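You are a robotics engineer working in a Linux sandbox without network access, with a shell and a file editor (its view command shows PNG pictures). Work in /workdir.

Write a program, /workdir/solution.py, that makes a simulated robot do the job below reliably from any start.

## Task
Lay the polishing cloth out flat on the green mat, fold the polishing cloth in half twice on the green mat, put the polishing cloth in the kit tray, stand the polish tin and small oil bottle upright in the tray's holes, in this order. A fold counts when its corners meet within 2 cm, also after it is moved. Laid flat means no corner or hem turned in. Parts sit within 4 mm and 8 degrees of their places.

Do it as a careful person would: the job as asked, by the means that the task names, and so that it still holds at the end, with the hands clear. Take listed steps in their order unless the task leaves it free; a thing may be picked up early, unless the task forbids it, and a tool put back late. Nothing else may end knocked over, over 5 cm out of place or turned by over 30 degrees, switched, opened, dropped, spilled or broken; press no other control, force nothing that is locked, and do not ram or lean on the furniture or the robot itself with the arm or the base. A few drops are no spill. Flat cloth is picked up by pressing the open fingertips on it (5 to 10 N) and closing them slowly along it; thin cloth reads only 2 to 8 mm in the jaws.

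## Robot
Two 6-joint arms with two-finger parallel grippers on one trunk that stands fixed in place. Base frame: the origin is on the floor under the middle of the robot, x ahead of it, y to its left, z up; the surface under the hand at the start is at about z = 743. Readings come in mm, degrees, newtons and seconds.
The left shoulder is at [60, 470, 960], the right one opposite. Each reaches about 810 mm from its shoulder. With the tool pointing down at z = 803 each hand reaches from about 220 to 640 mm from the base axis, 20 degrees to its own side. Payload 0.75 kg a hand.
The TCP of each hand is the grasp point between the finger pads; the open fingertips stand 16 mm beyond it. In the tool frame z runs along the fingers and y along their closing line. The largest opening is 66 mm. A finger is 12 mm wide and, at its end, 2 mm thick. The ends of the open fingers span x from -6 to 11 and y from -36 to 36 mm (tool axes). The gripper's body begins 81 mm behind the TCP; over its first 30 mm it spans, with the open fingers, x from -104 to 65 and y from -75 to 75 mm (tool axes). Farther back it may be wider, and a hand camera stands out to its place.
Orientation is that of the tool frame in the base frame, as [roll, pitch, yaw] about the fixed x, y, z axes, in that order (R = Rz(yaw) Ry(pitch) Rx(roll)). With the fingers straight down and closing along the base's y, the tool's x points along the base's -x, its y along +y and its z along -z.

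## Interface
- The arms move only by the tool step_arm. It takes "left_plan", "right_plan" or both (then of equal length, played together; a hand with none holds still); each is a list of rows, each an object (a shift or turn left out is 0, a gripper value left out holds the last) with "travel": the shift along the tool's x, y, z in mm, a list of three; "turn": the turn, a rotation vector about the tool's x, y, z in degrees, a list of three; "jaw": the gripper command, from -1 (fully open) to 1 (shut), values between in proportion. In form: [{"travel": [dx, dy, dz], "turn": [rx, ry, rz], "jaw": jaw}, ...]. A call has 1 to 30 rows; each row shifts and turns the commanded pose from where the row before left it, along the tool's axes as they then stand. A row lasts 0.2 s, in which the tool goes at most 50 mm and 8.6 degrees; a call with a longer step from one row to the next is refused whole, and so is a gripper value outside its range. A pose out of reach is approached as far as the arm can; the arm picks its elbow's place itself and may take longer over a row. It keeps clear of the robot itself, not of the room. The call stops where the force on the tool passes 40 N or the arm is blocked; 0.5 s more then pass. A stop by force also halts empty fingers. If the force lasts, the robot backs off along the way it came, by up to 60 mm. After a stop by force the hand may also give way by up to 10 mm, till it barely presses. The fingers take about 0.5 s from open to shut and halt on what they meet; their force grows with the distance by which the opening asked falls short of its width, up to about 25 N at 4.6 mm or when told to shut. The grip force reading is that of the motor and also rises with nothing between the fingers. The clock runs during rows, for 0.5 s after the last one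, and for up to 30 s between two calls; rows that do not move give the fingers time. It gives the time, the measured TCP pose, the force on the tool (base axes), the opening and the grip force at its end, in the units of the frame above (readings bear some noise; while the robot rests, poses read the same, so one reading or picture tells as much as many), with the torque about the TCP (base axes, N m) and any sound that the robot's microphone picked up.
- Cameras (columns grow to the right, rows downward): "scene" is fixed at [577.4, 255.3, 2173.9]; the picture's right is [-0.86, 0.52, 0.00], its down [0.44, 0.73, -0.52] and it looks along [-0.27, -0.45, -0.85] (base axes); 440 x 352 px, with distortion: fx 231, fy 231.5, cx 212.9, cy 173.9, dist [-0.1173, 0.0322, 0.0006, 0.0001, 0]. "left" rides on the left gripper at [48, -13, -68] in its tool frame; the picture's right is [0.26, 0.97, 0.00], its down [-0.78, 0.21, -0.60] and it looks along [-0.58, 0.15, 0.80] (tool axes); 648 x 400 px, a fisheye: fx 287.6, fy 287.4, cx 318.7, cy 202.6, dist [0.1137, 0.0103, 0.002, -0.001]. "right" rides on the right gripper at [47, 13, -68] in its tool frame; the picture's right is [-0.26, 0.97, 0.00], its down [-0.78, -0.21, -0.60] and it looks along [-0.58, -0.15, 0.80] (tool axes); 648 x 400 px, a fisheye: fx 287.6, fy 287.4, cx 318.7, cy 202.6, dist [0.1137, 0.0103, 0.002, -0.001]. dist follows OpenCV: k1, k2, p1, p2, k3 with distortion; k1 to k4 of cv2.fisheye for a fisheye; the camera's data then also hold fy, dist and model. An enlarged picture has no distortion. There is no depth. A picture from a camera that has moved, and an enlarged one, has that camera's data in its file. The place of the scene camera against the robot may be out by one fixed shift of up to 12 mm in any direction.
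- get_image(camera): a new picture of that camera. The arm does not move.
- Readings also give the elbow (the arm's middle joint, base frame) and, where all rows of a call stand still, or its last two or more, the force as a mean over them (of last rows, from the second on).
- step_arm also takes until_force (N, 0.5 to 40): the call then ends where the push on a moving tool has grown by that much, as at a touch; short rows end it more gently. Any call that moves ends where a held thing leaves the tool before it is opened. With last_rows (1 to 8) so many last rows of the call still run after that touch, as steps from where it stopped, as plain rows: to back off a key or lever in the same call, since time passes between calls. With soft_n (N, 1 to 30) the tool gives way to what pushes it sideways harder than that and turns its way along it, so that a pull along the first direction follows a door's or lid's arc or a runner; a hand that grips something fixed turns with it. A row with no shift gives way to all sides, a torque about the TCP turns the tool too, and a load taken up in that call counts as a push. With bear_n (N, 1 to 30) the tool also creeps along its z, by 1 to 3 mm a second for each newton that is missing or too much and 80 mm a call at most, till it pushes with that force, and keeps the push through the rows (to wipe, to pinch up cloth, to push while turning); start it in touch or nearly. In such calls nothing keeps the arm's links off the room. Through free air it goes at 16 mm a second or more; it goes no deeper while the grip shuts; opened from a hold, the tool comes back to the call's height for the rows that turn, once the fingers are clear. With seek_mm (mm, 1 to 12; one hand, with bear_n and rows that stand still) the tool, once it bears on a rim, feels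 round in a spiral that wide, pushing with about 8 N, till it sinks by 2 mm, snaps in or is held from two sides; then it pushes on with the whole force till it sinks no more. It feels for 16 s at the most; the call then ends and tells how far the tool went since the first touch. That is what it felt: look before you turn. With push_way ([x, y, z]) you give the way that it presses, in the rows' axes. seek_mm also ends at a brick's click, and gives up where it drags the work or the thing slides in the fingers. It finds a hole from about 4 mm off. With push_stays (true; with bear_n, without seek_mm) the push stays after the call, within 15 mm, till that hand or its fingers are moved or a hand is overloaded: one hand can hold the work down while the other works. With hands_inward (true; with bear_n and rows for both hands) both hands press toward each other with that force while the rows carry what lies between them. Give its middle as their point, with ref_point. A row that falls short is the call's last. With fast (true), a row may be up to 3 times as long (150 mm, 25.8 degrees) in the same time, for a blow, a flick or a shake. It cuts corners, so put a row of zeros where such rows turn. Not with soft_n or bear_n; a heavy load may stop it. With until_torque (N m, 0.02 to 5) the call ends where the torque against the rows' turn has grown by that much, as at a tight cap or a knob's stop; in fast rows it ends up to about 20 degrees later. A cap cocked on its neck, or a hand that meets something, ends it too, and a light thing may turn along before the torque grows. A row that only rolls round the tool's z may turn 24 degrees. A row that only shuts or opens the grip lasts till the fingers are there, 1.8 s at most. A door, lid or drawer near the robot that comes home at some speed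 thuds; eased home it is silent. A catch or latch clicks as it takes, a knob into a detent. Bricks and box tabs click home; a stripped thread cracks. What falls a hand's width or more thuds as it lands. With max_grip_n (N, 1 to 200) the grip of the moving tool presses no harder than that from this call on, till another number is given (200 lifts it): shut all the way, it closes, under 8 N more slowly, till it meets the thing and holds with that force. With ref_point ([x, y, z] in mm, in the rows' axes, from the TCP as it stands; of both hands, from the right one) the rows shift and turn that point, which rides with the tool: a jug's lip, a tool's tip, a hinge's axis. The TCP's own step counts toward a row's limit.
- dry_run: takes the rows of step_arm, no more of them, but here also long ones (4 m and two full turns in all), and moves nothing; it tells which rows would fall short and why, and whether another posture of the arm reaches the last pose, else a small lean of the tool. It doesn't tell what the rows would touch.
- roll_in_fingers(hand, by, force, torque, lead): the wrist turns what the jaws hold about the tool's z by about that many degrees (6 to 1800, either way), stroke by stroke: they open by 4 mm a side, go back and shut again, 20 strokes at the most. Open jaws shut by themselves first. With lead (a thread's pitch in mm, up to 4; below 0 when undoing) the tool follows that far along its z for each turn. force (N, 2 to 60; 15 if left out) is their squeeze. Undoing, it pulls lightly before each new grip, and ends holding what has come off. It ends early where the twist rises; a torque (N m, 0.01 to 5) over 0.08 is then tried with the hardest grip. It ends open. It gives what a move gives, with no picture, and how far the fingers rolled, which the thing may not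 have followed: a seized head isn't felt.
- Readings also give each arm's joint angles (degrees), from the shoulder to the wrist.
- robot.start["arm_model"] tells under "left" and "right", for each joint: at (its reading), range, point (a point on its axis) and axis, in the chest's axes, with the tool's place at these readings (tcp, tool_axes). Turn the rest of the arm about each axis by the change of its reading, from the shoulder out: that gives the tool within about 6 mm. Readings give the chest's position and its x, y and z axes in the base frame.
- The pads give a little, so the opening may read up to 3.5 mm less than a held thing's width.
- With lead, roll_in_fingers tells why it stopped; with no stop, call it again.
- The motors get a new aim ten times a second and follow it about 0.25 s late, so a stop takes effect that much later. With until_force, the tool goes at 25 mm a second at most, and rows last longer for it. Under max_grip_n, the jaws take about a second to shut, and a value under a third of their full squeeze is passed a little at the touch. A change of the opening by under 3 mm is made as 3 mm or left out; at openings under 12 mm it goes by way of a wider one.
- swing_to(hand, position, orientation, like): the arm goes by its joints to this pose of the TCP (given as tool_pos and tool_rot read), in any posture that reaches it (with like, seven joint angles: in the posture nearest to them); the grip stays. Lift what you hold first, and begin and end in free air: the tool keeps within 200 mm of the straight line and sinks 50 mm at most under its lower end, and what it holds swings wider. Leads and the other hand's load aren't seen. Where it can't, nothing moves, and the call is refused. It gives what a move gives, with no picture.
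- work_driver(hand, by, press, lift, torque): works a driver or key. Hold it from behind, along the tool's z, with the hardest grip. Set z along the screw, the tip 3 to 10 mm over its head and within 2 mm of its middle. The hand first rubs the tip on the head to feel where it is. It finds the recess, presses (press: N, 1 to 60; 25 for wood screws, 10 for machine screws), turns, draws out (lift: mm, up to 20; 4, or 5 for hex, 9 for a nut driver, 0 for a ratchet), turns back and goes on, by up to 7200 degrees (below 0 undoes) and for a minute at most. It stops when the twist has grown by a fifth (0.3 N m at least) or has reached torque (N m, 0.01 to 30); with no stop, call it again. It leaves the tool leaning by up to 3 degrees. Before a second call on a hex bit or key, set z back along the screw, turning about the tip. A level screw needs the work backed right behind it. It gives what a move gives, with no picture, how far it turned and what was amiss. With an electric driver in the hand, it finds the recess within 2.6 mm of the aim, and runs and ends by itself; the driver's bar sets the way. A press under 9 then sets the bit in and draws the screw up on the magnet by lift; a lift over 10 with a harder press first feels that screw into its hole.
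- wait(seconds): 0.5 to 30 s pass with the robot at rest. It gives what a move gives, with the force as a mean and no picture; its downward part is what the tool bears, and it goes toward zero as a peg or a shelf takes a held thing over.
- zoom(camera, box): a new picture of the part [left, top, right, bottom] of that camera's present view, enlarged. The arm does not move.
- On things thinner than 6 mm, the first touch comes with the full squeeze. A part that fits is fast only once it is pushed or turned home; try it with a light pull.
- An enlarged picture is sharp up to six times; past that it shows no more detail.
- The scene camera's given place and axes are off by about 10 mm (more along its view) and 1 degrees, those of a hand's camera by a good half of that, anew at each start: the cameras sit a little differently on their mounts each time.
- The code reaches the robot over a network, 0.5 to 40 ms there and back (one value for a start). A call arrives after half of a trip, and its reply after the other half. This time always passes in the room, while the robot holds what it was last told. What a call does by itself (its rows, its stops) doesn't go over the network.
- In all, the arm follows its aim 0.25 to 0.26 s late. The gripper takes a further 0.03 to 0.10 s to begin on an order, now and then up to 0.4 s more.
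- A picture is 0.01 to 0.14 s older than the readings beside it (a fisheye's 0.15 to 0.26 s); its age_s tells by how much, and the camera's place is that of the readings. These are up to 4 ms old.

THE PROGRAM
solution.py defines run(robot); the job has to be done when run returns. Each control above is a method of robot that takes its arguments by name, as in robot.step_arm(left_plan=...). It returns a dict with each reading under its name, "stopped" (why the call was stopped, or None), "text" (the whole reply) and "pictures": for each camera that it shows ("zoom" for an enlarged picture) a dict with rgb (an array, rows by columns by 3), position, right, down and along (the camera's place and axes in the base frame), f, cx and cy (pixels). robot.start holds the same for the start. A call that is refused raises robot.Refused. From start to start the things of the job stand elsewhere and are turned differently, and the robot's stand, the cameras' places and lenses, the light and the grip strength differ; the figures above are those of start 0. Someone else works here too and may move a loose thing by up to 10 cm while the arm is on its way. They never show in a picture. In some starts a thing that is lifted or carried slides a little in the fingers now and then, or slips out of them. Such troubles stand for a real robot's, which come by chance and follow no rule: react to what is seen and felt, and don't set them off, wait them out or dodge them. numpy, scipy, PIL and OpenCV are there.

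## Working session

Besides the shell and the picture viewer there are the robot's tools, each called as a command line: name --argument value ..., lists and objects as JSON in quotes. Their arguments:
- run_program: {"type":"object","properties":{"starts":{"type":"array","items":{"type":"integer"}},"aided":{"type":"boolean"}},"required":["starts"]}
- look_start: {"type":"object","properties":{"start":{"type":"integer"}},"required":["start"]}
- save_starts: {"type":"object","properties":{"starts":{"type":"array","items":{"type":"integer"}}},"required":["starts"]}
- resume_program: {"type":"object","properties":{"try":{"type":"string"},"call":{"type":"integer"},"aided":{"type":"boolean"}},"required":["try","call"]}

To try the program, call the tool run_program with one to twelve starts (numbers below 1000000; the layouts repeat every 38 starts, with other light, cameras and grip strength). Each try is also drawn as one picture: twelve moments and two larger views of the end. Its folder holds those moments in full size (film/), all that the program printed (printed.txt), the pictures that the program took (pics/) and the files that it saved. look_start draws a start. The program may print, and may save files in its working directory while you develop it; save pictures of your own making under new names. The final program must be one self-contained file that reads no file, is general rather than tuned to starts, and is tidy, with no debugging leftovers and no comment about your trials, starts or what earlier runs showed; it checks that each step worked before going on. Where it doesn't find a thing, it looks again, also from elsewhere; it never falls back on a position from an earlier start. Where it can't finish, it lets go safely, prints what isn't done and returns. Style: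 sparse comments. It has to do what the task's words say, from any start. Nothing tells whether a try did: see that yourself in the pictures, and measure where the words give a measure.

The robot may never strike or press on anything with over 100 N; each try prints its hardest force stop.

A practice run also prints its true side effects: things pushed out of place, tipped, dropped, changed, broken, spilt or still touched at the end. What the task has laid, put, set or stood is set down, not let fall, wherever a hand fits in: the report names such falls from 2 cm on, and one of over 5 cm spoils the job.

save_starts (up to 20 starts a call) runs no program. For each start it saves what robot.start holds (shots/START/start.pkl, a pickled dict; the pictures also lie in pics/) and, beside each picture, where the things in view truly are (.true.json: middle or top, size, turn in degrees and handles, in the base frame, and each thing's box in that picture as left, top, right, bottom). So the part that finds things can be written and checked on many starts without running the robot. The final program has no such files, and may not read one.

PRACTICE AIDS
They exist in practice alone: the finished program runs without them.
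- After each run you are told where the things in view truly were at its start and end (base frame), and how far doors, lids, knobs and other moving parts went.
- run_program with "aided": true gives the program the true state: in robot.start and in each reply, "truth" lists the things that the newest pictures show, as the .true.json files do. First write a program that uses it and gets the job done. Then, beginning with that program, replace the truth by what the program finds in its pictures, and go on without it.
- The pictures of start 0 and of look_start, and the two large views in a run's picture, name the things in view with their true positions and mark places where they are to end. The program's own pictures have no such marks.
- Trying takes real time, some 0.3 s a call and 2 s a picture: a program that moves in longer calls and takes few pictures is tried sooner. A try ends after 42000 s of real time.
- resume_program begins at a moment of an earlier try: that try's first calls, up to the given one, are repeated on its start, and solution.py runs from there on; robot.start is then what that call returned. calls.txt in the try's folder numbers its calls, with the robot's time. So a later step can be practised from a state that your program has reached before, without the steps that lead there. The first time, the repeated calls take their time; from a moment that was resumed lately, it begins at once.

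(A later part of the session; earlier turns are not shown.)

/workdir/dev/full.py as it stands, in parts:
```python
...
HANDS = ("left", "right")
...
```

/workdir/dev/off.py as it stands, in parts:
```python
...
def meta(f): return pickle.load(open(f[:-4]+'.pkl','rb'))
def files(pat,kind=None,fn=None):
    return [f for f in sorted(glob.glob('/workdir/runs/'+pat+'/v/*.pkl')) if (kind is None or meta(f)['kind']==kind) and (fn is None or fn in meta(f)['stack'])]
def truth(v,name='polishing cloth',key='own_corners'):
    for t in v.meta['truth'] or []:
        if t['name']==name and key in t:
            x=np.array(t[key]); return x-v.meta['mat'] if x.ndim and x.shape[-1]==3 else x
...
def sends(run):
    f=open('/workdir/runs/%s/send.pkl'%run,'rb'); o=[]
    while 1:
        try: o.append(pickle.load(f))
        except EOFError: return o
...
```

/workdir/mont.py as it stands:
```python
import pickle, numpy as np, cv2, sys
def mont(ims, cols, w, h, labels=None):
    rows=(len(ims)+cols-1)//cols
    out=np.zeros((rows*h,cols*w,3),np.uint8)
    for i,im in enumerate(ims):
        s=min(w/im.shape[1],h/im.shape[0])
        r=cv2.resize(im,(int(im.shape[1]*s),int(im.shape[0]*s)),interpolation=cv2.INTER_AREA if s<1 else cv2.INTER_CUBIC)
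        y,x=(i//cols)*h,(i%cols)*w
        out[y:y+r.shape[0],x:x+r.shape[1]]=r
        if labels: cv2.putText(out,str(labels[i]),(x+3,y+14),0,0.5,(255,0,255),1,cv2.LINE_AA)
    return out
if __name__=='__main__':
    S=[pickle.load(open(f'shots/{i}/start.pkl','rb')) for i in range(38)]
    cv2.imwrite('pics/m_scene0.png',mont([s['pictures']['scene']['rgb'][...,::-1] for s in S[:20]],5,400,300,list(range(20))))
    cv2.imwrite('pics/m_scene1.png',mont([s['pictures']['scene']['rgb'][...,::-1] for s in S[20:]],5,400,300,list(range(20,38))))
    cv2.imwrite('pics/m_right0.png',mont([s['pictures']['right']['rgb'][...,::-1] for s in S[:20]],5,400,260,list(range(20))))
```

```bash
cd /workdir && cat src/h_kit.py src/g_kitsight.py; cat dev/off.py dev/ed.py; head -30 src/a_geometry.py
```

```text
# ---------------------------------------------------------------- packing the tin and the bottle

class KitWork:
    """Finds the tray and the parts, and stands the parts in their holes."""

    # where to look, in turn: middle and half size
    AREAS = [((0, 310), (230, 60)), ((0, -370), (200, 130)), ((0, 0), (230, 230)), ((-130, 330), (130, 130)),
             ((150, 330), (150, 130)), ((-80, -420), (170, 200)), ((100, -420), (220, 200)), ((300, 0), (90, 300))]

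    def __init__(self, rig):
        self.rig = rig
        self.arms = rig.arms
        self.feet = {}
        self.tray = None
        self.relay = at(np.clip(rig.front - [70, 0], 60 - MAT_HALF, MAT_HALF - 60), 0)

    def views(self, areas):
        for centre, half in areas:
            hand = self.rig.nearer(centre)
            self.rig.withdraw([OTHER[hand]])
            view = self.rig.inspect(hand, box_of(centre, half))
            if view:
                yield view

    def note(self, part, foot):
        self.feet[part] = foot
        self.rig.things[part.name] = (foot[:2], np.full(2, part.radius), foot[2] + part.height)

    def locate(self, *parts):
        """Looks for the parts where they were last seen, then all over the bench."""
        missing = list(parts)
        for view in self.views([(self.feet[part], (110, 110)) for part in parts if part in self.feet] + self.AREAS):
            for part in missing[:]:
                foot = part.find(view)
                if foot is not None:
                    self.note(part, foot)
                    missing.remove(part)
            if not missing:
                return
        raise Failure(f"the {missing[0].name} was not found standing on the bench")

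    def locate_tray(self):
        last = [] if self.tray is None else [(self.tray[:2, 3], self.rig.things["tray"][1] + 27)]
        for view in self.views(last + sorted(self.AREAS, key=lambda area: area[0][1] >= 0)):
            self.tray = find_tray(view)
            if self.tray is not None:
                self.rig.things["tray"] = (self.tray[:2, 3], np.abs(self.tray[:2, :2]) @ TRAY_HALF - 12, TRAY_TOP)
                return
        raise Failure("the kit tray was not found")

    def grip_poses(self, hand, part, goal):
        """Hand poses that hold the part where it stands and with its foot at goal; or None."""
        arm, rise = self.arms[hand], part.grip * UP
        turns, tilts = (a.ravel() for a in np.meshgrid(np.arange(-120, 121, 15), np.arange(0, 41, 5)))
        picks = hand_pose(self.feet[part] + rise, arm.outward(self.feet[part]) + turns, tilts)
        drops = hand_pose(goal + rise, arm.outward(goal), tilts)
        self.rig.things.pop(part.name)
        ok = self.rig.clear_above(hand, picks) & self.rig.clear_above(hand, drops)
        cost = tilts / 10 + (turns / 70) ** 2 - np.minimum(self.rig.room(hand, arm.solve(picks)), 45) / 8
        self.note(part, self.feet[part])
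        best = np.argmin(cost + 99 * ~ok)
        return (picks[best], drops[best]) if ok[best] else None

    def grasp(self, hand, part, pose):
        """Grips the part; returns its foot's place in the hand, or None."""
        rig, arm = self.rig, self.arms[hand]
        over = shifted(pose, (part.height - part.grip + 14) * UP)
        rig.swing({hand: shifted(over, 45 * UP)}, {hand: FULL_GAP})
        rig.settle(hand, over, 3)
        foot = part.find(rig.look(hand, learn=False), self.feet[part], 15)
        if foot is None:
            return None
        rig.things.pop(part.name)
        rig.settle(hand, shifted(over, foot - self.feet[part]), 1.2)
        if rig.move({hand: shifted(pose, foot - self.feet[part])}, 50, close=True):
            return None
        rig.jaws([hand], 2 * part.radius + np.array([8, 4, 0, -10, -10]))
        return apply(np.linalg.inv(arm.pose), foot) if self.holding(hand, part) else None

    def holding(self, hand, part):
        return abs(self.arms[hand].gap - 2 * part.radius + 1.5) < 5

    def carry(self, hand, part, inhand, pose):
        """Carries the part just clear of everything till the hand is 12 mm above this pose."""
        rig, first = self.rig, self.arms[hand].target
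        start, end = apply(first, inhand), apply(pose, inhand)
        ways = []
        for via in [(start + end) / 2, *ring_of(start, 80), *ring_of(end, 80)]:
            feet = np.vstack([np.linspace(a, b, int(norm(b - a) / 15) + 2) for a, b in ((start, via), (via, end))])
            tops = [top * (norm(np.maximum(np.abs(feet[:, :2] - centre) - half, 0)) < part.radius + 18)
                    for centre, half, top in rig.things.values()]
            feet[:, 2] = ndimage.maximum_filter1d(np.max(tops, 0), 3) + 12
            run = np.r_[0, np.cumsum(norm(np.diff(feet, axis=0)))]
            turns = rot_z(wrap(bearing(pose[:, 1]) - bearing(first[:, 1])) * np.clip((run - 50) / max(run[-1] - 90, 1), 0, 1))
            poses = frame(feet, turns @ first[:3, :3]) @ frame(-inhand)
            ways.append((feet[:, 2].sum() + 20 * feet[:, 2].max() + 1e4 * (~rig.feasible({hand: poses})).sum(), poses))
        stopped = rig.move({hand: min(ways, key=lambda way: way[0])[1]}, 110, ease=True)
        self.feet[part] = apply(self.arms[hand].pose, inhand)
        return not stopped and self.holding(hand, part)

    def set_down(self, hand, part, inhand, pose):
        """Stands the held part on the mat, where both hands reach it."""
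        if not self.carry(hand, part, inhand, pose):
            return False
        self.rig.move({hand: shifted(pose, 7 * UP)}, 30)
        self.rig.trim([hand])
        self.rig.move({hand: shifted(pose, -1.5 * UP)}, 20)
        self.feet[part] = at(apply(self.arms[hand].pose, inhand), 0)
        return True

    def insert(self, hand, part, inhand):
        """Lowers the part from just above its hole into it; tells whether it went down."""
        rig, arm = self.rig, self.arms[hand]
        for attempt in range(4):
            view = rig.look(hand, learn=False)
            foot = part.find(view, apply(arm.pose, inhand), 15, held=True)
            tray, quality = fit_tray(view, self.tray, [1, 1, 0, 0], [1.5, 0.8, 0.4, 0.2])
            if quality < 0.1 or not self.holding(hand, part):
                return False
            inhand = inhand if foot is None else apply(np.linalg.inv(arm.pose), foot)
            rim = shifted(arm.target, apply(tray, part.hole) - apply(arm.target, inhand))
            rig.settle(hand, shifted(rim, 5 * UP), 0.7)
            rig.move({hand: shifted(rim, -7 * UP)}, 20, close=True)
            if arm.pose[2, 3] > rim[2, 3] - 3.5 and attempt:
                rig.seek(hand)
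            if arm.pose[2, 3] < rim[2, 3] - 3.5:
                rig.move({hand: shifted(rim, -(HOLE_DEPTH + 2) * UP)}, 20, close=True)
                if arm.pose[2, 3] < rim[2, 3] - HOLE_DEPTH + 5:
                    return True
            rig.move({hand: shifted(rim, 12 * UP)}, 40, close=True)
        return False

    def let_go(self, hand, part):
        pose = self.arms[hand].target
        self.rig.jaws([hand], [2 * part.radius + 1, 2 * part.radius + 7, FULL_GAP])
        self.rig.move({hand: shifted(pose, (part.height - part.grip + 35) * UP)}, 70, ease=True, close=True)
        self.rig.trim([hand])
        self.note(part, self.feet[part])

    def seated(self, part, view):
        """Whether the view shows the part on the floor of its hole."""
        tray, _ = fit_tray(view, self.tray, [1, 1, 0, 0], [1.5, 0.8, 0.4])
        seat = apply(tray, part.hole) - HOLE_DEPTH * UP
        foot = part.find(view, seat)
        return foot is not None and norm(foot - seat) < part.play + 2

    def stow(self, part):
        """Stands the part in its hole, by way of the mat if the tray's hand cannot reach it."""
        self.locate(part)
        for _ in range(8):
            packer = self.rig.nearer(self.tray[:2, 3])
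            hand = packer if self.grip_poses(packer, part, self.relay) else OTHER[packer]
            if hand == packer:
                self.locate_tray()
            hole = apply(self.tray, part.hole)
            poses = self.grip_poses(hand, part, hole if hand == packer else self.relay)
            if poses is None:
                raise Failure(f"the {part.name} is out of reach")
            self.rig.withdraw([OTHER[hand]])
            inhand = self.grasp(hand, part, poses[0])
            placed = inhand is not None
            if placed and hand == packer:
                placed = self.carry(hand, part, inhand, poses[1])
                if placed and self.insert(hand, part, inhand):
                    self.feet[part] = hole - HOLE_DEPTH * UP
                elif placed:
                    turn = rot_z(self.arms[hand].outward(self.relay) - self.arms[hand].outward(hole))
                    placed = self.set_down(hand, part, inhand, frame(self.relay + part.grip * UP, turn @ poses[1][:3, :3]))
            elif placed:
                placed = self.set_down(hand, part, inhand, poses[1])
            self.let_go(hand, part)
            view = self.rig.look(hand, learn=False)
            self.rig.withdraw([hand])
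            if self.seated(part, view):
                return
            if not placed:
                self.locate(part)
        raise Failure(f"the {part.name} could not be stood in its hole")
# ---------------------------------------------------------------- seeing the kit

BENCH = -3.0
TRAY_TOP = 27.0
TRAY_FLOOR = 2.0
HOLE_DEPTH = 14.0
TRAY_HALF = np.array([155.0, 116.0])
WELL = np.array([-39.0, 0.0, 0.0])
WELL_HALF = np.array([110.0, 110.0])


class Part:
    """A round thing that stands upright, known by the colours along some of its rings."""

    def __init__(self, name, radius, height, grip, hole, play, rings):
        self.name, self.radius, self.height, self.grip = name, radius, height, grip
        self.hole, self.play, self.rings = at(hole, TRAY_TOP), play, rings

    def find(self, view, near=None, within=25.0, held=False):
        """The middle of the part's foot, or None."""
        red = np.clip((-view.over_red - 0.25) / 0.6, 0, 1) * (view.over_blue < 0.7)
        brown = np.clip((-view.over_red - 0.12) / 0.25, 0, 1) * np.clip((view.over_red + 1.2) / 0.2, 0, 1)
        grey = np.exp(-(view.over_red ** 2 + (view.over_blue - 0.15) ** 2) / 0.2 ** 2)
        layers = {"red": red, "brown": brown, "grey": grey}
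        layers.update({"not " + colour: 1 - layer for colour, layer in layers.items()})

        def score(feet, _=None):
            facing = bearing(view.pose[:3, 3] - feet)[:, None]
            shares = []
            for colour, rings in self.rings.items():
                z, radius, angle = np.array([(z, radius, side * angle) for z, radius, *arc in rings
                                             for angle in np.arange(*arc, 12) for side in (-1, 1)]).T
                ring = radius[:, None] * heading(facing + angle)
                points = feet[:, None] + np.dstack([ring, np.broadcast_to(z, ring.shape[:2])])
                shares.append(view.sample(layers[colour], points).mean(1))
            return np.prod(shares, 0)

        colour, rings = next(iter(self.rings.items()))
        level = BENCH if near is None else near[2]
        seen = view.ground(np.argwhere(grow(layers[colour] > 0.7, 3))[::3, ::-1], level + rings[0][0])
        cells = np.unique(np.round(seen[norm(seen - view.pose[:3, 3]) < 700, :2] / 12), axis=0)
        cells = np.unique((4 * cells[:, None] + np.argwhere(np.ones((9, 9))) - 4).reshape(-1, 2), axis=0)
        feet = np.c_[3 * cells, np.where((near is None) & (np.abs(3 * cells) < MAT_HALF).all(1), 0, level)]
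        feet = feet if near is None else feet[norm(feet - near) < within]
        if not len(feet):
            return None
        foot, quality = climb(score, feet[np.argmax(score(feet))], [1, 1, 1.5 * held], [1.5, 1, 0.6, 0.4, 0.2])
        return foot if quality > (0.36 if near is None else 0.2) else None


# rings by colour: height, radius, and arc to either side of the direction toward the camera
TIN = Part("polish tin", 27.5, 28.0, 17.0, (111.3, 72.5), 2.0, {
    "red": [(28, 21, 6, 180), (28, 23, 6, 180), (28, 23.9, 6, 180)],
    "not red": [(28, 24.9, 6, 180), (28, 26, 6, 180)]})
BOTTLE = Part("small oil bottle", 16.0, 75.0, 30.0, (111.3, -82.0), 1.5, {
    "brown": [(55, 12.5, 6, 115), (60, 10.8, 6, 100), (48.5, 15.5, 6, 55)],
    "grey": [(75, 8.6, 6, 180), (64.5, 9.2, 6, 75), (45.5, 16, 6, 55), (43, 16, 6, 55)],
    "not grey": [(75, 10.3, 114, 180), (61.5, 9.8, 6, 70)],
    "not brown": [(50, 16.5, 70, 130), (45.5, 16, 6, 60), (64, 9.2, 6, 75)]})


def tray_edges(eye):
    """Points on the tray's edges in its own frame, the way off the wood, and which are its outline."""
    points, normals = [], []
    for centre, half in ((np.zeros(2), TRAY_HALF), (WELL[:2], -WELL_HALF)):
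        for normal in np.round(heading(np.arange(4) * 90)):
            points.append(centre + half * (normal + perp(normal) * np.linspace(-0.95, 0.95, 30)[:, None]))
            normals.append(np.tile(normal, (30, 1)))
    for part in (TIN, BOTTLE):
        normals.append(heading(np.arange(30) * 12))
        points.append(part.hole[:2] - (part.radius + part.play) * normals[-1])
    points, normals = np.vstack(points), np.vstack(normals)
    outline = np.arange(len(points)) < 120
    walls = outline & (((eye[:2] - points) * normals).sum(1) > 0)
    return np.c_[points, np.where(walls, BENCH, TRAY_TOP)], np.c_[normals, np.zeros(len(points))], outline


def fit_tray(view, guess, scales, steps):
    """The tray's pose near a guess, and the share of its edges that are seen there."""
    points, normals, outline = tray_edges(apply(np.linalg.inv(guess), view.pose[:3, 3]))

    def score(moves, step):
        poses = guess @ frame(moves[:, :3], rot_z(moves[:, 3]))
        sides = [(points + side * max(0.7 * step, 0.5) * normals) @ np.swapaxes(poses[:, :3, :3], 1, 2)
                 + poses[:, None, :3, 3] for side in (-1, 1)]
        colour = np.diff([view.sample(view.over_red, side[:, outline]) for side in sides], axis=0)[0]
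        shade = -np.diff([view.sample(view.light, side[:, ~outline]) for side in sides], axis=0)[0]
        return np.tanh(np.maximum(np.c_[colour, shade], 0) / 0.2).mean(1)

    move, quality = climb(score, np.zeros(4), scales, steps)
    return guess @ frame(at(move, 0), rot_z(move[3])), quality


def find_tray(view):
    """The tray's pose, with x toward its holes, from a view of all of it; or None."""
    wood = shrink((np.hypot(view.over_red + 0.17, 0.6 * (view.over_blue - 0.36)) < 0.15) & (view.light > 3.9), 1)
    if not wood.any():
        return None
    labels, _ = ndimage.label(grow(wood, 5))
    pixels = np.argwhere(grow(wood & (labels == np.argmax(np.bincount(labels[wood]))), 1))[:, ::-1]
    centre, size, angle = cv2.minAreaRect(view.ground(pixels, TRAY_TOP)[:, :2].astype(np.float32))
    if np.abs(np.sort(size)[::-1] - 2 * TRAY_HALF).max() > 35:
        return None
    fits = [fit_tray(view, frame(at(centre, 0), rot_z(angle + 90 * (size[1] > size[0]) + turn)),
                     [1, 1, 0, 0.25], [5, 3, 1.5, 0.8, 0.4]) for turn in (0, 180)]
    pose, quality = max(fits, key=lambda fit: fit[1])
    return pose if quality > 0.25 else None
import sys,glob,pickle,os,time
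sys.path.insert(0,'/workdir'); sys.path.insert(0,'/workdir/dev')
from full import *
from mont import mont
np.set_printoptions(precision=2,suppress=True,linewidth=190)
def load(f):
    f=f[:-4]; d=pickle.load(open(f+'.pkl','rb')); p=dict(d['p']); p['rgb']=cv2.imread(f+'.png')[...,::-1].copy()
    v=View(p,d['pose'],d['cast']); v.meta=d; v.name=f.split('/')[-3].replace('start','')+'/'+f.split('/')[-1]; return v
def meta(f): return pickle.load(open(f[:-4]+'.pkl','rb'))
def files(pat,kind=None,fn=None):
    return [f for f in sorted(glob.glob('/workdir/runs/'+pat+'/v/*.pkl')) if (kind is None or meta(f)['kind']==kind) and (fn is None or fn in meta(f)['stack'])]
def truth(v,name='polishing cloth',key='own_corners'):
    for t in v.meta['truth'] or []:
        if t['name']==name and key in t:
            x=np.array(t[key]); return x-v.meta['mat'] if x.ndim and x.shape[-1]==3 else x
def line(im,v,a,b,col,n=60):
    for u in v.project(np.linspace(a,b,n)): cv2.circle(im,(int(u[0]),int(u[1])),1,col,-1)
def show(ims,cols,w,h,labels=None,name='a'): cv2.imwrite('/workdir/pics/%s.png'%name,mont(ims,cols,w,h,labels))
def sends(run):
    f=open('/workdir/runs/%s/send.pkl'%run,'rb'); o=[]
    while 1:
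        try: o.append(pickle.load(f))
        except EOFError: return o
import types,full
_m=types.ModuleType('devmod'); sys.modules['devmod']=_m; _m.__dict__.update(full.__dict__)
def rig_of(run,k=-1):
    f=sorted(glob.glob('/workdir/runs/%s/ck_*.pkl'%run),key=lambda f:int(f.split('_')[-1][:-4]))[k]
    r=Rig.__new__(Rig); r.__dict__.update(pickle.load(open(f,'rb'))[0])
    for a in r.arms.values():
        if not hasattr(a,'low'): a.low=np.maximum(a.limits[:,0]+4,[-120,-30,32,-100,14,-168]); a.high=np.minimum(a.limits[:,1]-2,[120,70,165,100,124,168])
    return r
def yt(T): return int(bearing(-T[:2,0])),int(np.degrees(np.arccos(-T[2,2])))
import json
def ideal(s):
    st=pickle.load(open('/workdir/shots/%d/start.pkl'%s,'rb')); rig=Rig(types.SimpleNamespace(start=st)); T={}
    for f in glob.glob('/workdir/shots/%d/pics/*.true.json'%s):
        for t in json.load(open(f))['things']: T.setdefault(t['name'],{}).update(t)
    if 'green mat' not in T: return None
    mat=np.array(T['green mat']['top']); rig.mat=mat
    for a in rig.arms.values(): a.base=frame(-mat); a.goal=a.solve(a.home)
    for n in('polish tin','small oil bottle'):
        if n in T: t=T[n]; rig.things[n]=((np.array(t['centre'])-mat)[:2],np.array(t['size'][:2])/2,t['foot_top_z'][1]-743)
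    rig.things['tray']=(np.array([-40,-385.]),np.array([155,116.]),27); return rig
def rep(f,old,new,n=1):
    f='/workdir/'+f; s=open(f).read(); assert s.count(old)>=1,('missing',old[:60]); assert n is None or s.count(old)==n,('many',old[:60]); open(f,'w').write(s.replace(old,new))
def cut(f,a,b,new):
    f='/workdir/'+f; s=open(f).read(); i=s.index(a); j=s.index(b,i+1) if b else len(s); open(f,'w').write(s[:i]+new+s[j:])
def add(f,new): open('/workdir/'+f,'a').write(new)
"""Spread, fold and pack a polishing cloth, then stand the tin and the bottle in the tray.

Places are given in the mat's frame: origin in the middle of its top, x away from the
robot, y to the robot's left, z up, in mm. Hand poses are those of the fingertips.
"""
import collections
import contextlib
import copy
import itertools

import cv2
import numpy as np
from scipy import ndimage
from scipy.interpolate import BPoly
from scipy.optimize import least_squares
from scipy.spatial import cKDTree
from scipy.spatial.transform import Rotation

HANDS = ("left", "right")
SIDE = {"left": 1, "right": -1}
OTHER = {"left": "right", "right": "left"}
UP = np.array([0.0, 0.0, 1.0])

TIP = 16.0
FULL_GAP = 66.0
MAT_HEIGHT = 743.0
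MAT_HALF = np.array([228.0, 238.0])
GRID_PITCH = 20.0
GRID_ORIGIN = np.array([10.0, 0.0])
CLOTH = 326.0
```

```bash
cd /workdir && grep -v "jaws" runs/104_start25/log.txt | cut -c1-220 | head -40; ls runs/104_start25/v/*.png | xargs -n1 basename | tr '\n' ' '; cat dev/t82.py
```

```text
[454 t701 r4] find_edge ('left', array([-0.3, -0. ]))
[455 t701 r5] find_edge ('right', array([0.2, 0. ]))
[461 t710 r26] pinch (None, [1.9, 1.9], [('l', [106, 70, 3], -78, 23), ('r', [112, -191, 3], 70, 29)], 'W22')
[465 t715 r41] fit_end [-16.5 -13.5] 3 true [ 0.7 -0.1] -0.0
[469 t723 r66] shorts -6.5
[470 t723 r68] shorts 6.1
[475 t729 r89] fit_end [-17.5 -10.5] 3 true [ 1.2 -0.6] -0.0
[479 t738 r117] shorts 0.2
[480 t738 r118] shorts -1.1
[490 t754 r162] stroke None
[496 t765 r189] stroke None
[496 t765 r189] fold False
[506 t775 r200] patch u11.90 [159. 333. 163. 327.] b [4. 3. 3. 3.] r4 s10 a0.50 k-0 [100.   3. 100. 100.] [[-199, 103, 8], [-197, 106, 2], [-194, -215, 2], [-180, -202, 21]] 0.49
[506 t775 r200] CHECKPOINT strip
0454_left.png 0455_right.png 0464_left.png 0465_right.png 0469_left.png 0470_right.png 0474_left.png 0475_right.png 0479_left.png 0480_right.png 0499_left.png 0500_right.png 0503_left.png 0504_right.png 0505_left.png 0506_right.png # montage of the last looks of a run, with true corners
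from off import *
F=files(sys.argv[1]); F=eval('F[%s]'%sys.argv[2]); ims=[]; lab=[]
for f in F:
    v=load(f); im=v.rgb[...,::-1].copy(); T=truth(v)
    if T is not None:
        for u in v.project(T): cv2.circle(im,(int(u[0]),int(u[1])),4,(255,0,255),1)
    ims.append(im); lab.append(v.name)
c=int(sys.argv[3]); w=int(sys.argv[4]) if len(sys.argv)>4 else 400
show(ims,c,w,w*400//648,lab)
```

```bash
cd /workdir/dev && python3 t82.py '104*' '4:10' 2 600
```

```text
(no output)
```

View /workdir/pics/a.png

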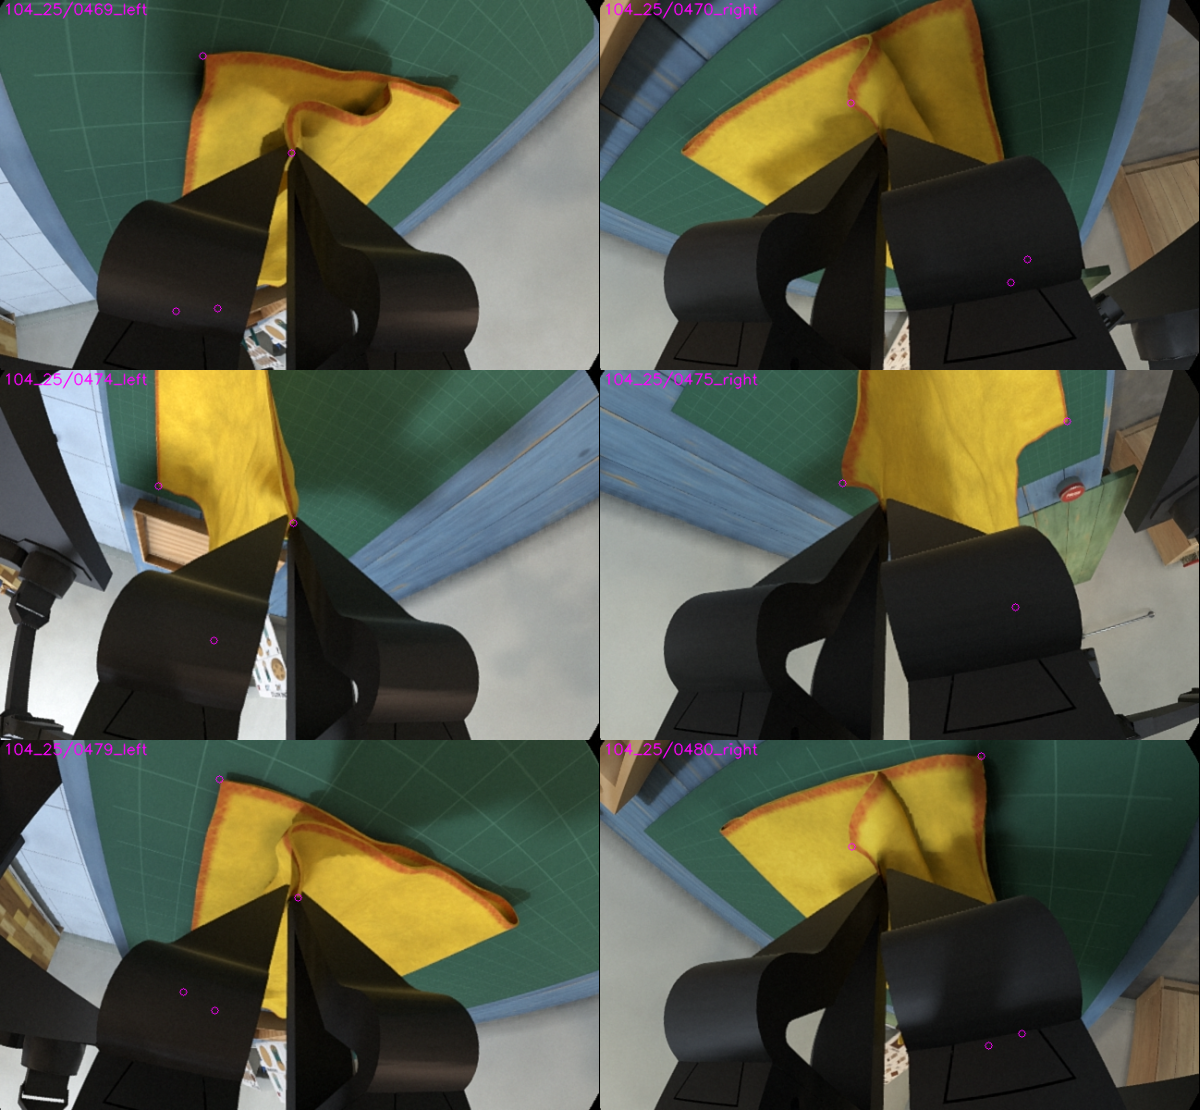

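```bash
cd /workdir && cat runs/104_start25/printed.txt runs/105_start37/printed.txt runs/102_start25/printed.txt runs/103_start37/printed.txt | cut -c1-250; cd dev; python3 t82.py '105*' '2:14' 3 420
```

```text
true 1 seen -2 [324. 325. 323. 326.] [3. 1. 2. 3.] u0.56
-6.5 6.1 0.2 -1.1 before L [10. -5. 21.] R [38. 12. 13.] aim [16.   8.8] [29.2 -1. ]
strip side -1 L [-2. -3.  6.] R [14. 13. 19.] [ 2. 21.  8.  2.] [-48.6  27. ]
506
true -4 seen -1 [313. 326. 324. 325.] [1. 1. 8. 1.] u0.62
-4.0 -7.7 -4.3 -8.8 -1.3 -6.7 -1.6 -6.6 before L [ 0. -2.  7.] R [ 1. 10. 11.] aim [ 1.6 -1.3] [ 2.5 -0.2]
strip side 1 L [ 1. -1.  5.] R [-2.  3. 10.] [ 1. 11.  6.  1.] [-19.4 -39.7]
565
true 3 seen 0 [320. 319. 321. 322.] [3. 1. 2. 3.] u0.73
true 1 seen -2 [324. 325. 323. 326.] [3. 1. 2. 3.] u0.56
[ 1.5 -4.7]
450
shorts [-13.5 -15.4] adv [0. 0.]
shorts [ -8.1 -13.2] adv [-24.3 -27.7]
shorts [ -9.1 -16.2] adv [-30. -30.]
shorts [ -9.5 -13.9] adv [-30. -30.]
shorts [ -9.5 -13.2] adv [-30. -30.]
strip side -1 L [-7. -4.  5.] R [16.  9. 21.] [ 2. 23.  7.  2.] [-29.8  26.4]
534
true -3 seen -1 [322. 317. 315. 316.] [1. 1. 5. 1.] u0.75
true -4 seen -1 [313. 326. 324. 325.] [1. 1. 8. 1.] u0.62
[ 2.4 -5.6]
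469
shorts [ 5.8 -6.2] adv [0. 0.]
shorts [ 5.  -3.9] adv [ 10.4 -11.2]
shorts [ 3.6 -3.6] adv [ 19.4 -18.2]
strip side 1 L [ 5.  1. 13.] R [0. 2. 9.] [ 1. 10. 14.  1.] [-17.4 -30.6]
551
```

View /workdir/pics/a.png

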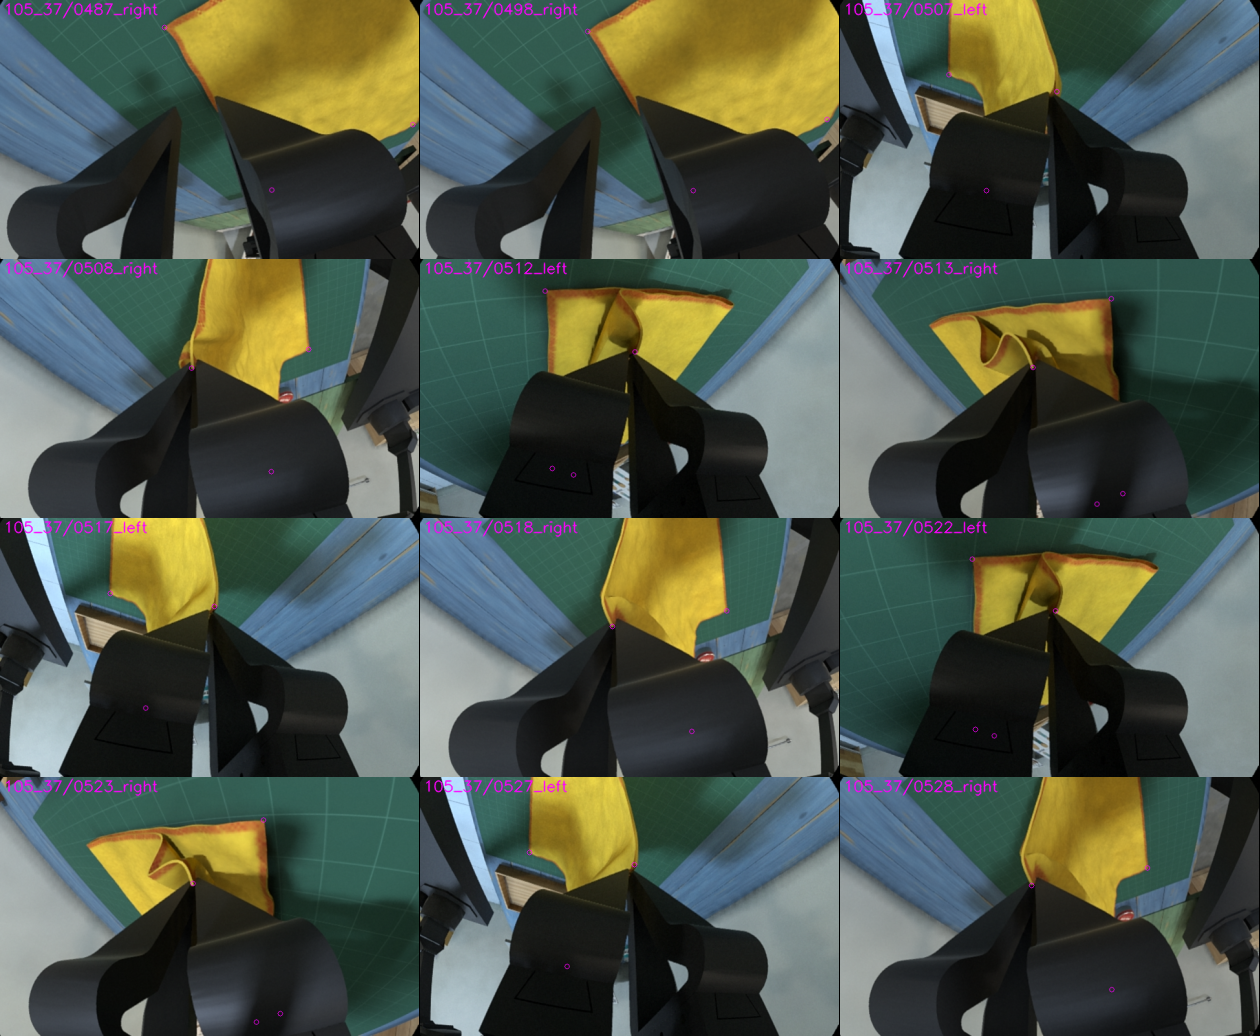

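```bash
cd /workdir/dev && cat > t90.py <<'E'
from off import *
for f in files(sys.argv[1]):
    m=meta(f); v=types.SimpleNamespace(meta=m); T=truth(v)
    print(f[-14:-4],m['stack'][-2:],None if T is None else T.round().astype(int).tolist(),[m['arms'][h][0][:3,3].round().astype(int).tolist() for h in HANDS])
for s in sends(sys.argv[2]):
    if int(sys.argv[3])<=s['n']<=int(sys.argv[4]): print(s['n'],s['h'][0],s['by'][-3:],s['T'][:3,3].round(),s['P'][:3,3].round(),s['F'].round(),s['gap'],s['stop'][:30],s['P'][:3,2].round(2))
E
python3 t90.py '104*' 104_start25 476 486 | cut -c1-230 | head -40
```

```text
/0454_left ['g', 'find_edge'] [[109, 101, 2], [-217, 95, 3], [-211, -229, 3], [114, -222, 1]] [[108, 72, 71], [113, -193, 69]]
0455_right ['g', 'find_edge'] [[109, 101, 2], [-217, 95, 3], [-211, -229, 3], [114, -222, 1]] [[108, 72, 71], [113, -192, 69]]
/0464_left ['g', 'fold_over'] [[4, 109, 236], [-167, 107, 3], [-148, -211, 3], [14, -188, 224]] [[7, 91, 227], [9, -168, 232]]
0465_right ['g', 'fold_over'] [[4, 109, 236], [-167, 107, 3], [-148, -211, 3], [14, -188, 224]] [[7, 91, 227], [9, -168, 232]]
/0469_left ['g', 'fold_over'] [[-149, 93, 32], [-173, 108, 3], [-173, -214, 2], [-124, -202, 17]] [[-140, 78, 23], [-129, -182, 27]]
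0470_right ['g', 'fold_over'] [[-149, 93, 32], [-173, 108, 3], [-173, -214, 2], [-124, -202, 17]] [[-140, 78, 23], [-129, -182, 26]]
/0474_left ['g', 'fold_over'] [[4, 110, 236], [-165, 110, 3], [-151, -209, 2], [15, -187, 224]] [[8, 92, 227], [10, -167, 234]]
0475_right ['g', 'fold_over'] [[4, 110, 236], [-165, 110, 3], [-151, -209, 2], [15, -187, 224]] [[8, 92, 227], [10, -167, 234]]
/0479_left ['g', 'fold_over'] [[-149, 97, 30], [-183, 108, 3], [-171, -214, 2], [-126, -198, 21]] [[-145, 79, 20], [-135, -179, 26]]
0480_right ['g', 'fold_over'] [[-149, 97, 30], [-183, 108, 3], [-171, -214, 2], [-126, -198, 21]] [[-145, 79, 20], [-135, -179, 26]]
/0499_left ['strip', 'survey'] [[-199, 103, 8], [-197, 106, 2], [-194, -215, 2], [-180, -202, 21]] [[-140, -16, 230], [-203, -213, 392]]
0500_right ['strip', 'survey'] [[-199, 103, 8], [-197, 106, 2], [-194, -215, 2], [-180, -202, 21]] [[-140, -16, 230], [-203, -214, 392]]
/0503_left ['strip', 'survey'] [[-199, 103, 8], [-197, 106, 2], [-194, -215, 2], [-180, -202, 21]] [[-222, 90, 359], [-191, -170, 373]]
0504_right ['strip', 'survey'] [[-199, 103, 8], [-197, 106, 2], [-194, -215, 2], [-180, -202, 21]] [[-222, 90, 359], [-191, -170, 373]]
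/0505_left ['strip', 'survey'] [[-199, 103, 8], [-197, 106, 2], [-194, -215, 2], [-180, -202, 21]] [[-222, 90, 359], [-191, -170, 373]]
0506_right ['strip', 'survey'] [[-199, 103, 8], [-197, 106, 2], [-194, -215, 2], [-180, -202, 21]] [[-222, 90, 359], [-191, -170, 373]]
476 l ['carry', 'move', 'follow'] [-171.   82.   12.] [-173.   78.    7.] [ 4. -4. -4.] 1.9  [ 0.11 -0.3  -0.95]
476 r ['carry', 'move', 'follow'] [-159. -179.   12.] [-159. -180.   14.] [ 5.  5. -4.] 1.5  [ 0.11  0.4  -0.91]
477 l ['carry', 'move', 'follow'] [-141.   83.   26.] [-145.   79.   20.] [ 3. -3. -3.] 1.9  [ 0.14 -0.39 -0.91]
477 r ['carry', 'move', 'follow'] [-129. -178.   26.] [-135. -179.   26.] [ 2.  4. -2.] 1.9  [ 0.52  0.28 -0.81]
481 l ['carry', 'move', 'follow'] [-172.   82.    9.] [-172.   79.   10.] [ 2. -1.  3.] 1.9  [ 0.3  -0.15 -0.94]
481 r ['carry', 'move', 'follow'] [-157. -179.    9.] [-157. -178.    9.] [1. 1. 1.] 1.9  [ 0.55  0.22 -0.81]
482 l ['rel_', 'release', 'follow'] [-173.   82.   14.] [-173.   80.   14.] [ 4. -5. -5.] 25.9  [ 0.3  -0.14 -0.94]
482 r ['rel_', 'release', 'follow'] [-157. -179.   17.] [-158. -180.   17.] [ 2.  4. -5.] 26.3  [ 0.55  0.21 -0.81]
483 l ['release', 'move', 'follow'] [-175.   82.   74.] [-177.   81.   74.] [-1.  1. -4.] 25.9  [ 0.31 -0.13 -0.94]
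483 r ['release', 'move', 'follow'] [-160. -179.   77.] [-162. -180.   75.] [-2. -2. -4.] 26.3  [ 0.45  0.21 -0.87]
485 l ['rub', 'swing', 'follow'] [-117.   91.   52.] [-117.   91.   53.] [-5.  5.  0.] 10.0  [-0.11 -0.02 -0.99]
485 r ['rub', 'swing', 'follow'] [-101. -182.   52.] [-105. -180.   52.] [-7. -7.  1.] 10.4  [-0.13 -0.   -0.99]
486 l ['rub', 'move', 'follow'] [-117.   91.   18.] [-116.   91.   18.] [-1.  0.  2.] 10.0  [-0.11 -0.01 -0.99]
486 r ['rub', 'move', 'follow'] [-101. -182.   18.] [-103. -180.   19.] [1. 2. 3.] 10.4  [-0.12  0.   -0.99]
```

```bash
cd /workdir/dev && cat t80.py t78.py t77.py; python3 t80.py 086 095
```

```text
from t75 import *
for r in sys.argv[1:]:
    o={}
    for f in sorted(glob.glob('/workdir/runs/%s*/log.txt'%r)):
        for k,n,C in stages(f):
            d=np.sort(norm(C[:,None]-C),1)
            if k in('strip','packet','packed'): o.setdefault(k,[]).append(int(d[:,1].max() if k=='strip' else d.max()))
    print(r,{k:sorted(v) for k,v in o.items()})
# packets: the survey and the side peek
from off import *
from t75 import stages
ims=[];lab=[]
for f in sorted(glob.glob('/workdir/runs/%s/log.txt'%sys.argv[1])):
    run=f.split('/')[-2]; F=files(run,'zoom')
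    for k,n,C in stages(f):
        if k!='packet': continue
        G=[g for g in F if int(os.path.basename(g)[:4])<=int(n)]
        s=[g for g in G if 'survey' in meta(g)['stack']][-2:]; p=[g for g in G if 'peek' in meta(g)['stack']][-1:]
        s=[g for g in s if meta(g)['hand']==meta(p[0])['hand']]
        for g in s+p: v=load(g); ims.append(v.rgb[...,::-1]); lab.append(run[9:]+'/'+n)
show(ims,6,320,260,lab); print(len(ims))
from off import *
F=sum([files(p,'zoom',sys.argv[2] if len(sys.argv)>2 else 'peek') for p in sys.argv[1].split(',')],[]); V=[load(f) for f in F][eval(sys.argv[4]) if len(sys.argv)>4 else slice(None)]
show([v.rgb[...,::-1] for v in V],int(sys.argv[3]) if len(sys.argv)>3 else 4,380,280,[v.name for v in V])
086 {'strip': [8, 9, 10, 10, 11, 12, 13, 14, 14, 15, 16, 16, 17, 17, 18, 19, 20, 21, 21, 22, 22, 24, 24, 25, 25, 27, 32], 'packet': [15, 18, 20, 20, 23, 24, 24, 25, 28, 28, 29, 30, 33, 33, 36, 38, 41, 45, 47, 79], 'packed': [17, 22, 22, 23, 24, 24, 25, 26, 27, 28, 30, 36, 39, 40, 65]}
095 {'strip': [6, 6, 7, 8, 9, 9, 11, 11, 12, 13, 13, 13, 14, 15, 15, 17, 18, 18, 19, 19, 20, 20, 21, 22, 22, 23, 24, 24, 24, 32], 'packet': [17, 17, 20, 22, 23, 24, 24, 26, 28, 29, 29, 30, 32, 32, 34, 36, 37, 37, 39, 49, 65], 'packed': [18, 20, 20, 23, 24, 25, 26, 26, 27, 28, 32, 35, 36, 43]}
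```

```bash
cd /workdir/dev && cat t75.py; python3 - <<'E'
from off import *
f=files('095_start13','zoom')[-1]; m=meta(f)
for t in m['truth']:
    if t['name']=='polishing cloth': print(t)
E
python3 t75.py '095*' | cut -c1-200 | head -70
```

```text
# stagger of the layers (bottom to top) through the steps: along | across | z
from off import *
import re,ast
def stages(f):
    out=[]; last=None; side=None
    for l in open(f):
        m=re.match(r'\[(\d+) t\d+ r\d+\] (\w+) ?(.*)',l)
        if not m: continue
        n,k,r=m.groups(); T=re.search(r'\[\[.*\]\]',r)
        if k=='patch' and T: last=np.array(ast.literal_eval(T[0]),float)
        if k=='hang': out.append(('hang',n,np.array(ast.literal_eval(T[0]),float)))
        if k=='CHECKPOINT' and last is not None: out.append((r.strip(),n,last))
    return out
def fm(v): return ' '.join('%3d'%round(x) for x in v)
if __name__=='__main__':
  for f in sorted(sum([glob.glob('/workdir/runs/%s/log.txt'%p) for p in sys.argv[1].split(',')],[])):
    run=f.split('/')[-2]; S=stages(f)
    if len(S)<2: continue
    m=1 if rig_of(run).front[1]>0 else -1; order=None
    for k,n,C in S:
        if k=='flat':
            far=np.argsort(C[:,0])[2:]; near=np.argsort(C[:,0])[:2]
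            if rig_of(run).front[0]<-100: far,near=near,far
            far=far[np.argsort(m*C[far,1])]; near=near[np.argsort(m*C[near,1])]; order=[far[0],near[0],near[1],far[1]]
            D=C[order]; print(run,n,'flat hems %.0f %.0f diag %.0f'%(norm(D[0]-D[3]),norm(D[1]-D[2]),norm(D[0]-D[2])-norm(D[1]-D[3])),'z',fm(D[:,2])); continue
        if order is None: continue
        D=C[order]; mis=norm(D[:,None]-D).max()
        if k=='strip':
            u=unit((D[2]+D[3]-D[0]-D[1])[:2]); c=D[:,:2].mean(0); a=np.abs((D[:,:2]-c)@u); b=(D[:,:2]-c)@perp(u)*m; z=D[:,2]; mis=max(norm(D[0]-D[1]),norm(D[2]-D[3]))
        elif k=='hang': a,b,z=-D[:,2],m*D[:,1],D[:,0]
        elif k=='packet': a,b,z=D[:,0],m*D[:,1],D[:,2]
        elif k=='packed': a,b,z=D[:,1],-m*D[:,0],D[:,2]
        else: continue
        if k!='hang' or 'h' in sys.argv: print('   %-6s %4s'%(k,n),fm(a-a.mean()),'|',fm(b-b.mean()),'|',fm(z),'MIS %.0f'%mis)
{'name': 'polishing cloth', 'centre': [319.0, -459.0, 751.0], 'corners': [[396.0, -532.0, 764.0], [387.0, -371.0, 750.0], [236.0, -381.0, 760.0], [251.0, -548.0, 753.0]], 'top_z': 771.0, 'own_corners': [[236.0, -381.0, 760.0], [239.0, -384.0, 752.0], [236.0, -385.0, 746.0], [236.0, -403.0, 746.0]], 'lies_open': 0.24}
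095_start11 107 flat hems 318 313 diag 46 z   3   1   1   2
   strip   145   7  -7   5  -5 |   9  -9   2  -2 |   8   1   1   9 MIS 24
095_start11 258 flat hems 320 321 diag -22 z  17   1   8   1
   strip   296  -5   5  -4   4 |  -4   4   6  -6 |   3   2   7   6 MIS 15
   packet  338 -14   1   0  14 |  -3   5   5  -6 |   1   1   8   7 MIS 29
095_start11 506 flat hems 321 323 diag -16 z   8   4  11   1
   strip   542  -7   7  -2   2 |   1  -1  -2   2 |  16   4   5   7 MIS 19
   packet  597 -17   4  10   4 | -14   4   0  10 |   1   1  10  11 MIS 34
   packed  614 -14   2   6   6 |   7  -3  -6   3 |   3   3  10  12 MIS 24
095_start13 141 flat hems 321 320 diag -20 z   2   2   6   2
   strip   177  -2   2   0   0 |  -2   2  -2   2 |   5   2   4   6 MIS 7
   packet  233  -4  12  -4  -4 |  -3  -6   4   5 |   1   1   6   7 MIS 20
   packed  249  -6  10  -4  -1 |  -2  -9   5   6 |   3   3   7   9 MIS 20
095_start13 633 flat hems 321 319 diag 11 z   3   2   2   1
   strip   671  -4   4   6  -6 |  10 -10   2  -2 |   8   1   4  20 MIS 23
095_start13 767 flat hems 321 319 diag -6 z   1   7   6   1
   strip   805 -10  10  -3   3 |  -1   1   2  -2 |  20   6   5  10 MIS 24
   packet  859 -22   5   9   9 | -13   5   3   4 |   1   1   8  14 MIS 38
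   packed  875 -15   3   4   7 |   1   1  -2   1 |   3   3   9  17 MIS 26
095_start17 116 flat hems 321 314 diag 33 z   2   1   1   1
   strip   164   2  -2   0   0 |   8  -8   5  -5 |   5   1   1   3 MIS 18
095_start17 225 flat hems 321 325 diag -7 z   6   1   1  10
   strip   274  -2   2   4  -4 |   1  -1  -5   5 |   2   1   1   2 MIS 14
   packet  318 -10   2   6   2 |  -1   3  -2  -1 |   3   2   2   6 MIS 17
095_start17 613 flat hems 317 319 diag 7 z   1   4   1   5
   strip   649  -2   2   2  -2 |   1  -1   1  -1 |   6   3   1   6 MIS 7
095_start22 299 flat hems 321 320 diag 1 z   7   3   1   2
   strip   357  -2   2   2  -2 |   5  -5  -4   4 |   1   2   1  10 MIS 13
   packet  404 -11   8  10  -8 |   4  -3  -4   3 |   5   1   3  16 MIS 23
   packed  421  -6   8   8 -10 |   3  -6  -6  10 |   7   3   5  14 MIS 26
095_start22 562 flat hems 324 317 diag -9 z   2   1   7   1
   strip   634  -4   4  -2   2 |   6  -6  -3   3 |  13   1   4  14 MIS 19
   packet  677 -46  12  16  18 | -10  -6   6  10 |   2   2   1   1 MIS 66
095_start22 993 flat hems 318 318 diag 16 z   3  16   4   1
   strip  1033  -2   2   3  -3 |   4  -4   5  -5 |  10  11   2  11 MIS 15
095_start25 437 flat hems 321 320 diag 3 z   2   3   3   1
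   strip   473  -2   2   2  -2 |   6  -6   5  -5 |   5   1   1  20 MIS 22
095_start25 603 flat hems 318 315 diag -6 z   3   5   7   2
   strip   645  -5   5  -3   3 |   6  -6  -3   3 |  15   4   2   9 MIS 20
   packet  689 -24   8  10   6 |   8  -6  -6   5 |   1   1   5  14 MIS 38
095_start25 788 flat hems 321 321 diag -3 z   1   1   1   3
   strip   835  -4   4   1  -1 |  -1   1   1  -1 |  12   1   1  14 MIS 14
   packet  882 -16  14   1   2 |   1  -3   4  -1 |   1   3   1  18 MIS 30
   packed  899   2  17 -10  -9 |   0  -5   5  -1 |   3   9   6  20 MIS 29
095_start26 113 flat hems 321 323 diag -20 z   3   2   7   1
   strip   162  -3   3   0   0 |   3  -3  -2   2 |  11   1   5  10 MIS 13
   packet  211 -10  14  -1  -2 |  -1  -1  -1   4 |   1   1   9  13 MIS 24
   packed  228  -4  14  -4  -4 |   0  -4   0   4 |   3   3  12  16 MIS 23
095_start26 395 flat hems 311 323 diag 7 z   1  10   7   1
   strip   433  -3   3   3  -3 |  -1   1   3  -3 |   8   7   6  12 MIS 11
   packet  474 -10   0   8   1 |   5   8  -2 -10 |   1   1  15  17 MIS 25
095_start26 617 flat hems 312 319 diag 21 z   5  17   1   1
   strip   666  -3   3   2  -2 |   3  -3   2  -2 |   6   9   1  15 MIS 15
   packet  714 -10   6   4  -2 |   4 -13  10   0 |   6   1   6  23 MIS 27
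   packed  731   0   8   0  -8 |   5 -13   9   0 |   8   3  14  27 MIS 32
095_start3 116 flat hems 319 322 diag 21 z   1   3   1   1
   strip   158  -1   1   5  -5 |   4  -4  10 -10 |   4   2   1  24 MIS 33
095_start3 244 flat hems 312 321 diag -4 z   3   1   9  13
   strip   280  -3   3  -1   1 |  -2   2   1  -1 |   8   2   4   6 MIS 9
095_start3 441 flat hems 318 323 diag -5 z   6   5  10   5
   strip   477  -4   4   0   0 |   1  -1   2  -2 |   7   3   7   7 MIS 9
   packet  526  -8   7   4  -4 |   0   1  -2   2 |   1   3  14  12 MIS 18
   packed  543  -6   8   4  -7 |   1  -1  -4   4 |   3   5  18  11 MIS 19
095_start32 127 flat hems 324 325 diag -19 z   1   1   4   1
   strip   201  -3   3   0   0 |   1  -1  -3   3 |   5   1   2   5 MIS 8
   packet  254 -10  12  -2   0 |  -2  -2   1   3 |   1   6   6   8 MIS 23
   packed  271  -8  10   3  -5 |  -1  -7   0   7 |   3   7   9   9 MIS 21
095_start32 735 flat hems 323 323 diag 16 z   1   7   8   1
   strip   775   1  -1   8  -8 |   1  -1   7  -7 |   6   4   7  19 MIS 24
   packet  819 -20  17  14 -10 |   7  -6   6  -6 |   3   1   7  22 MIS 39
```

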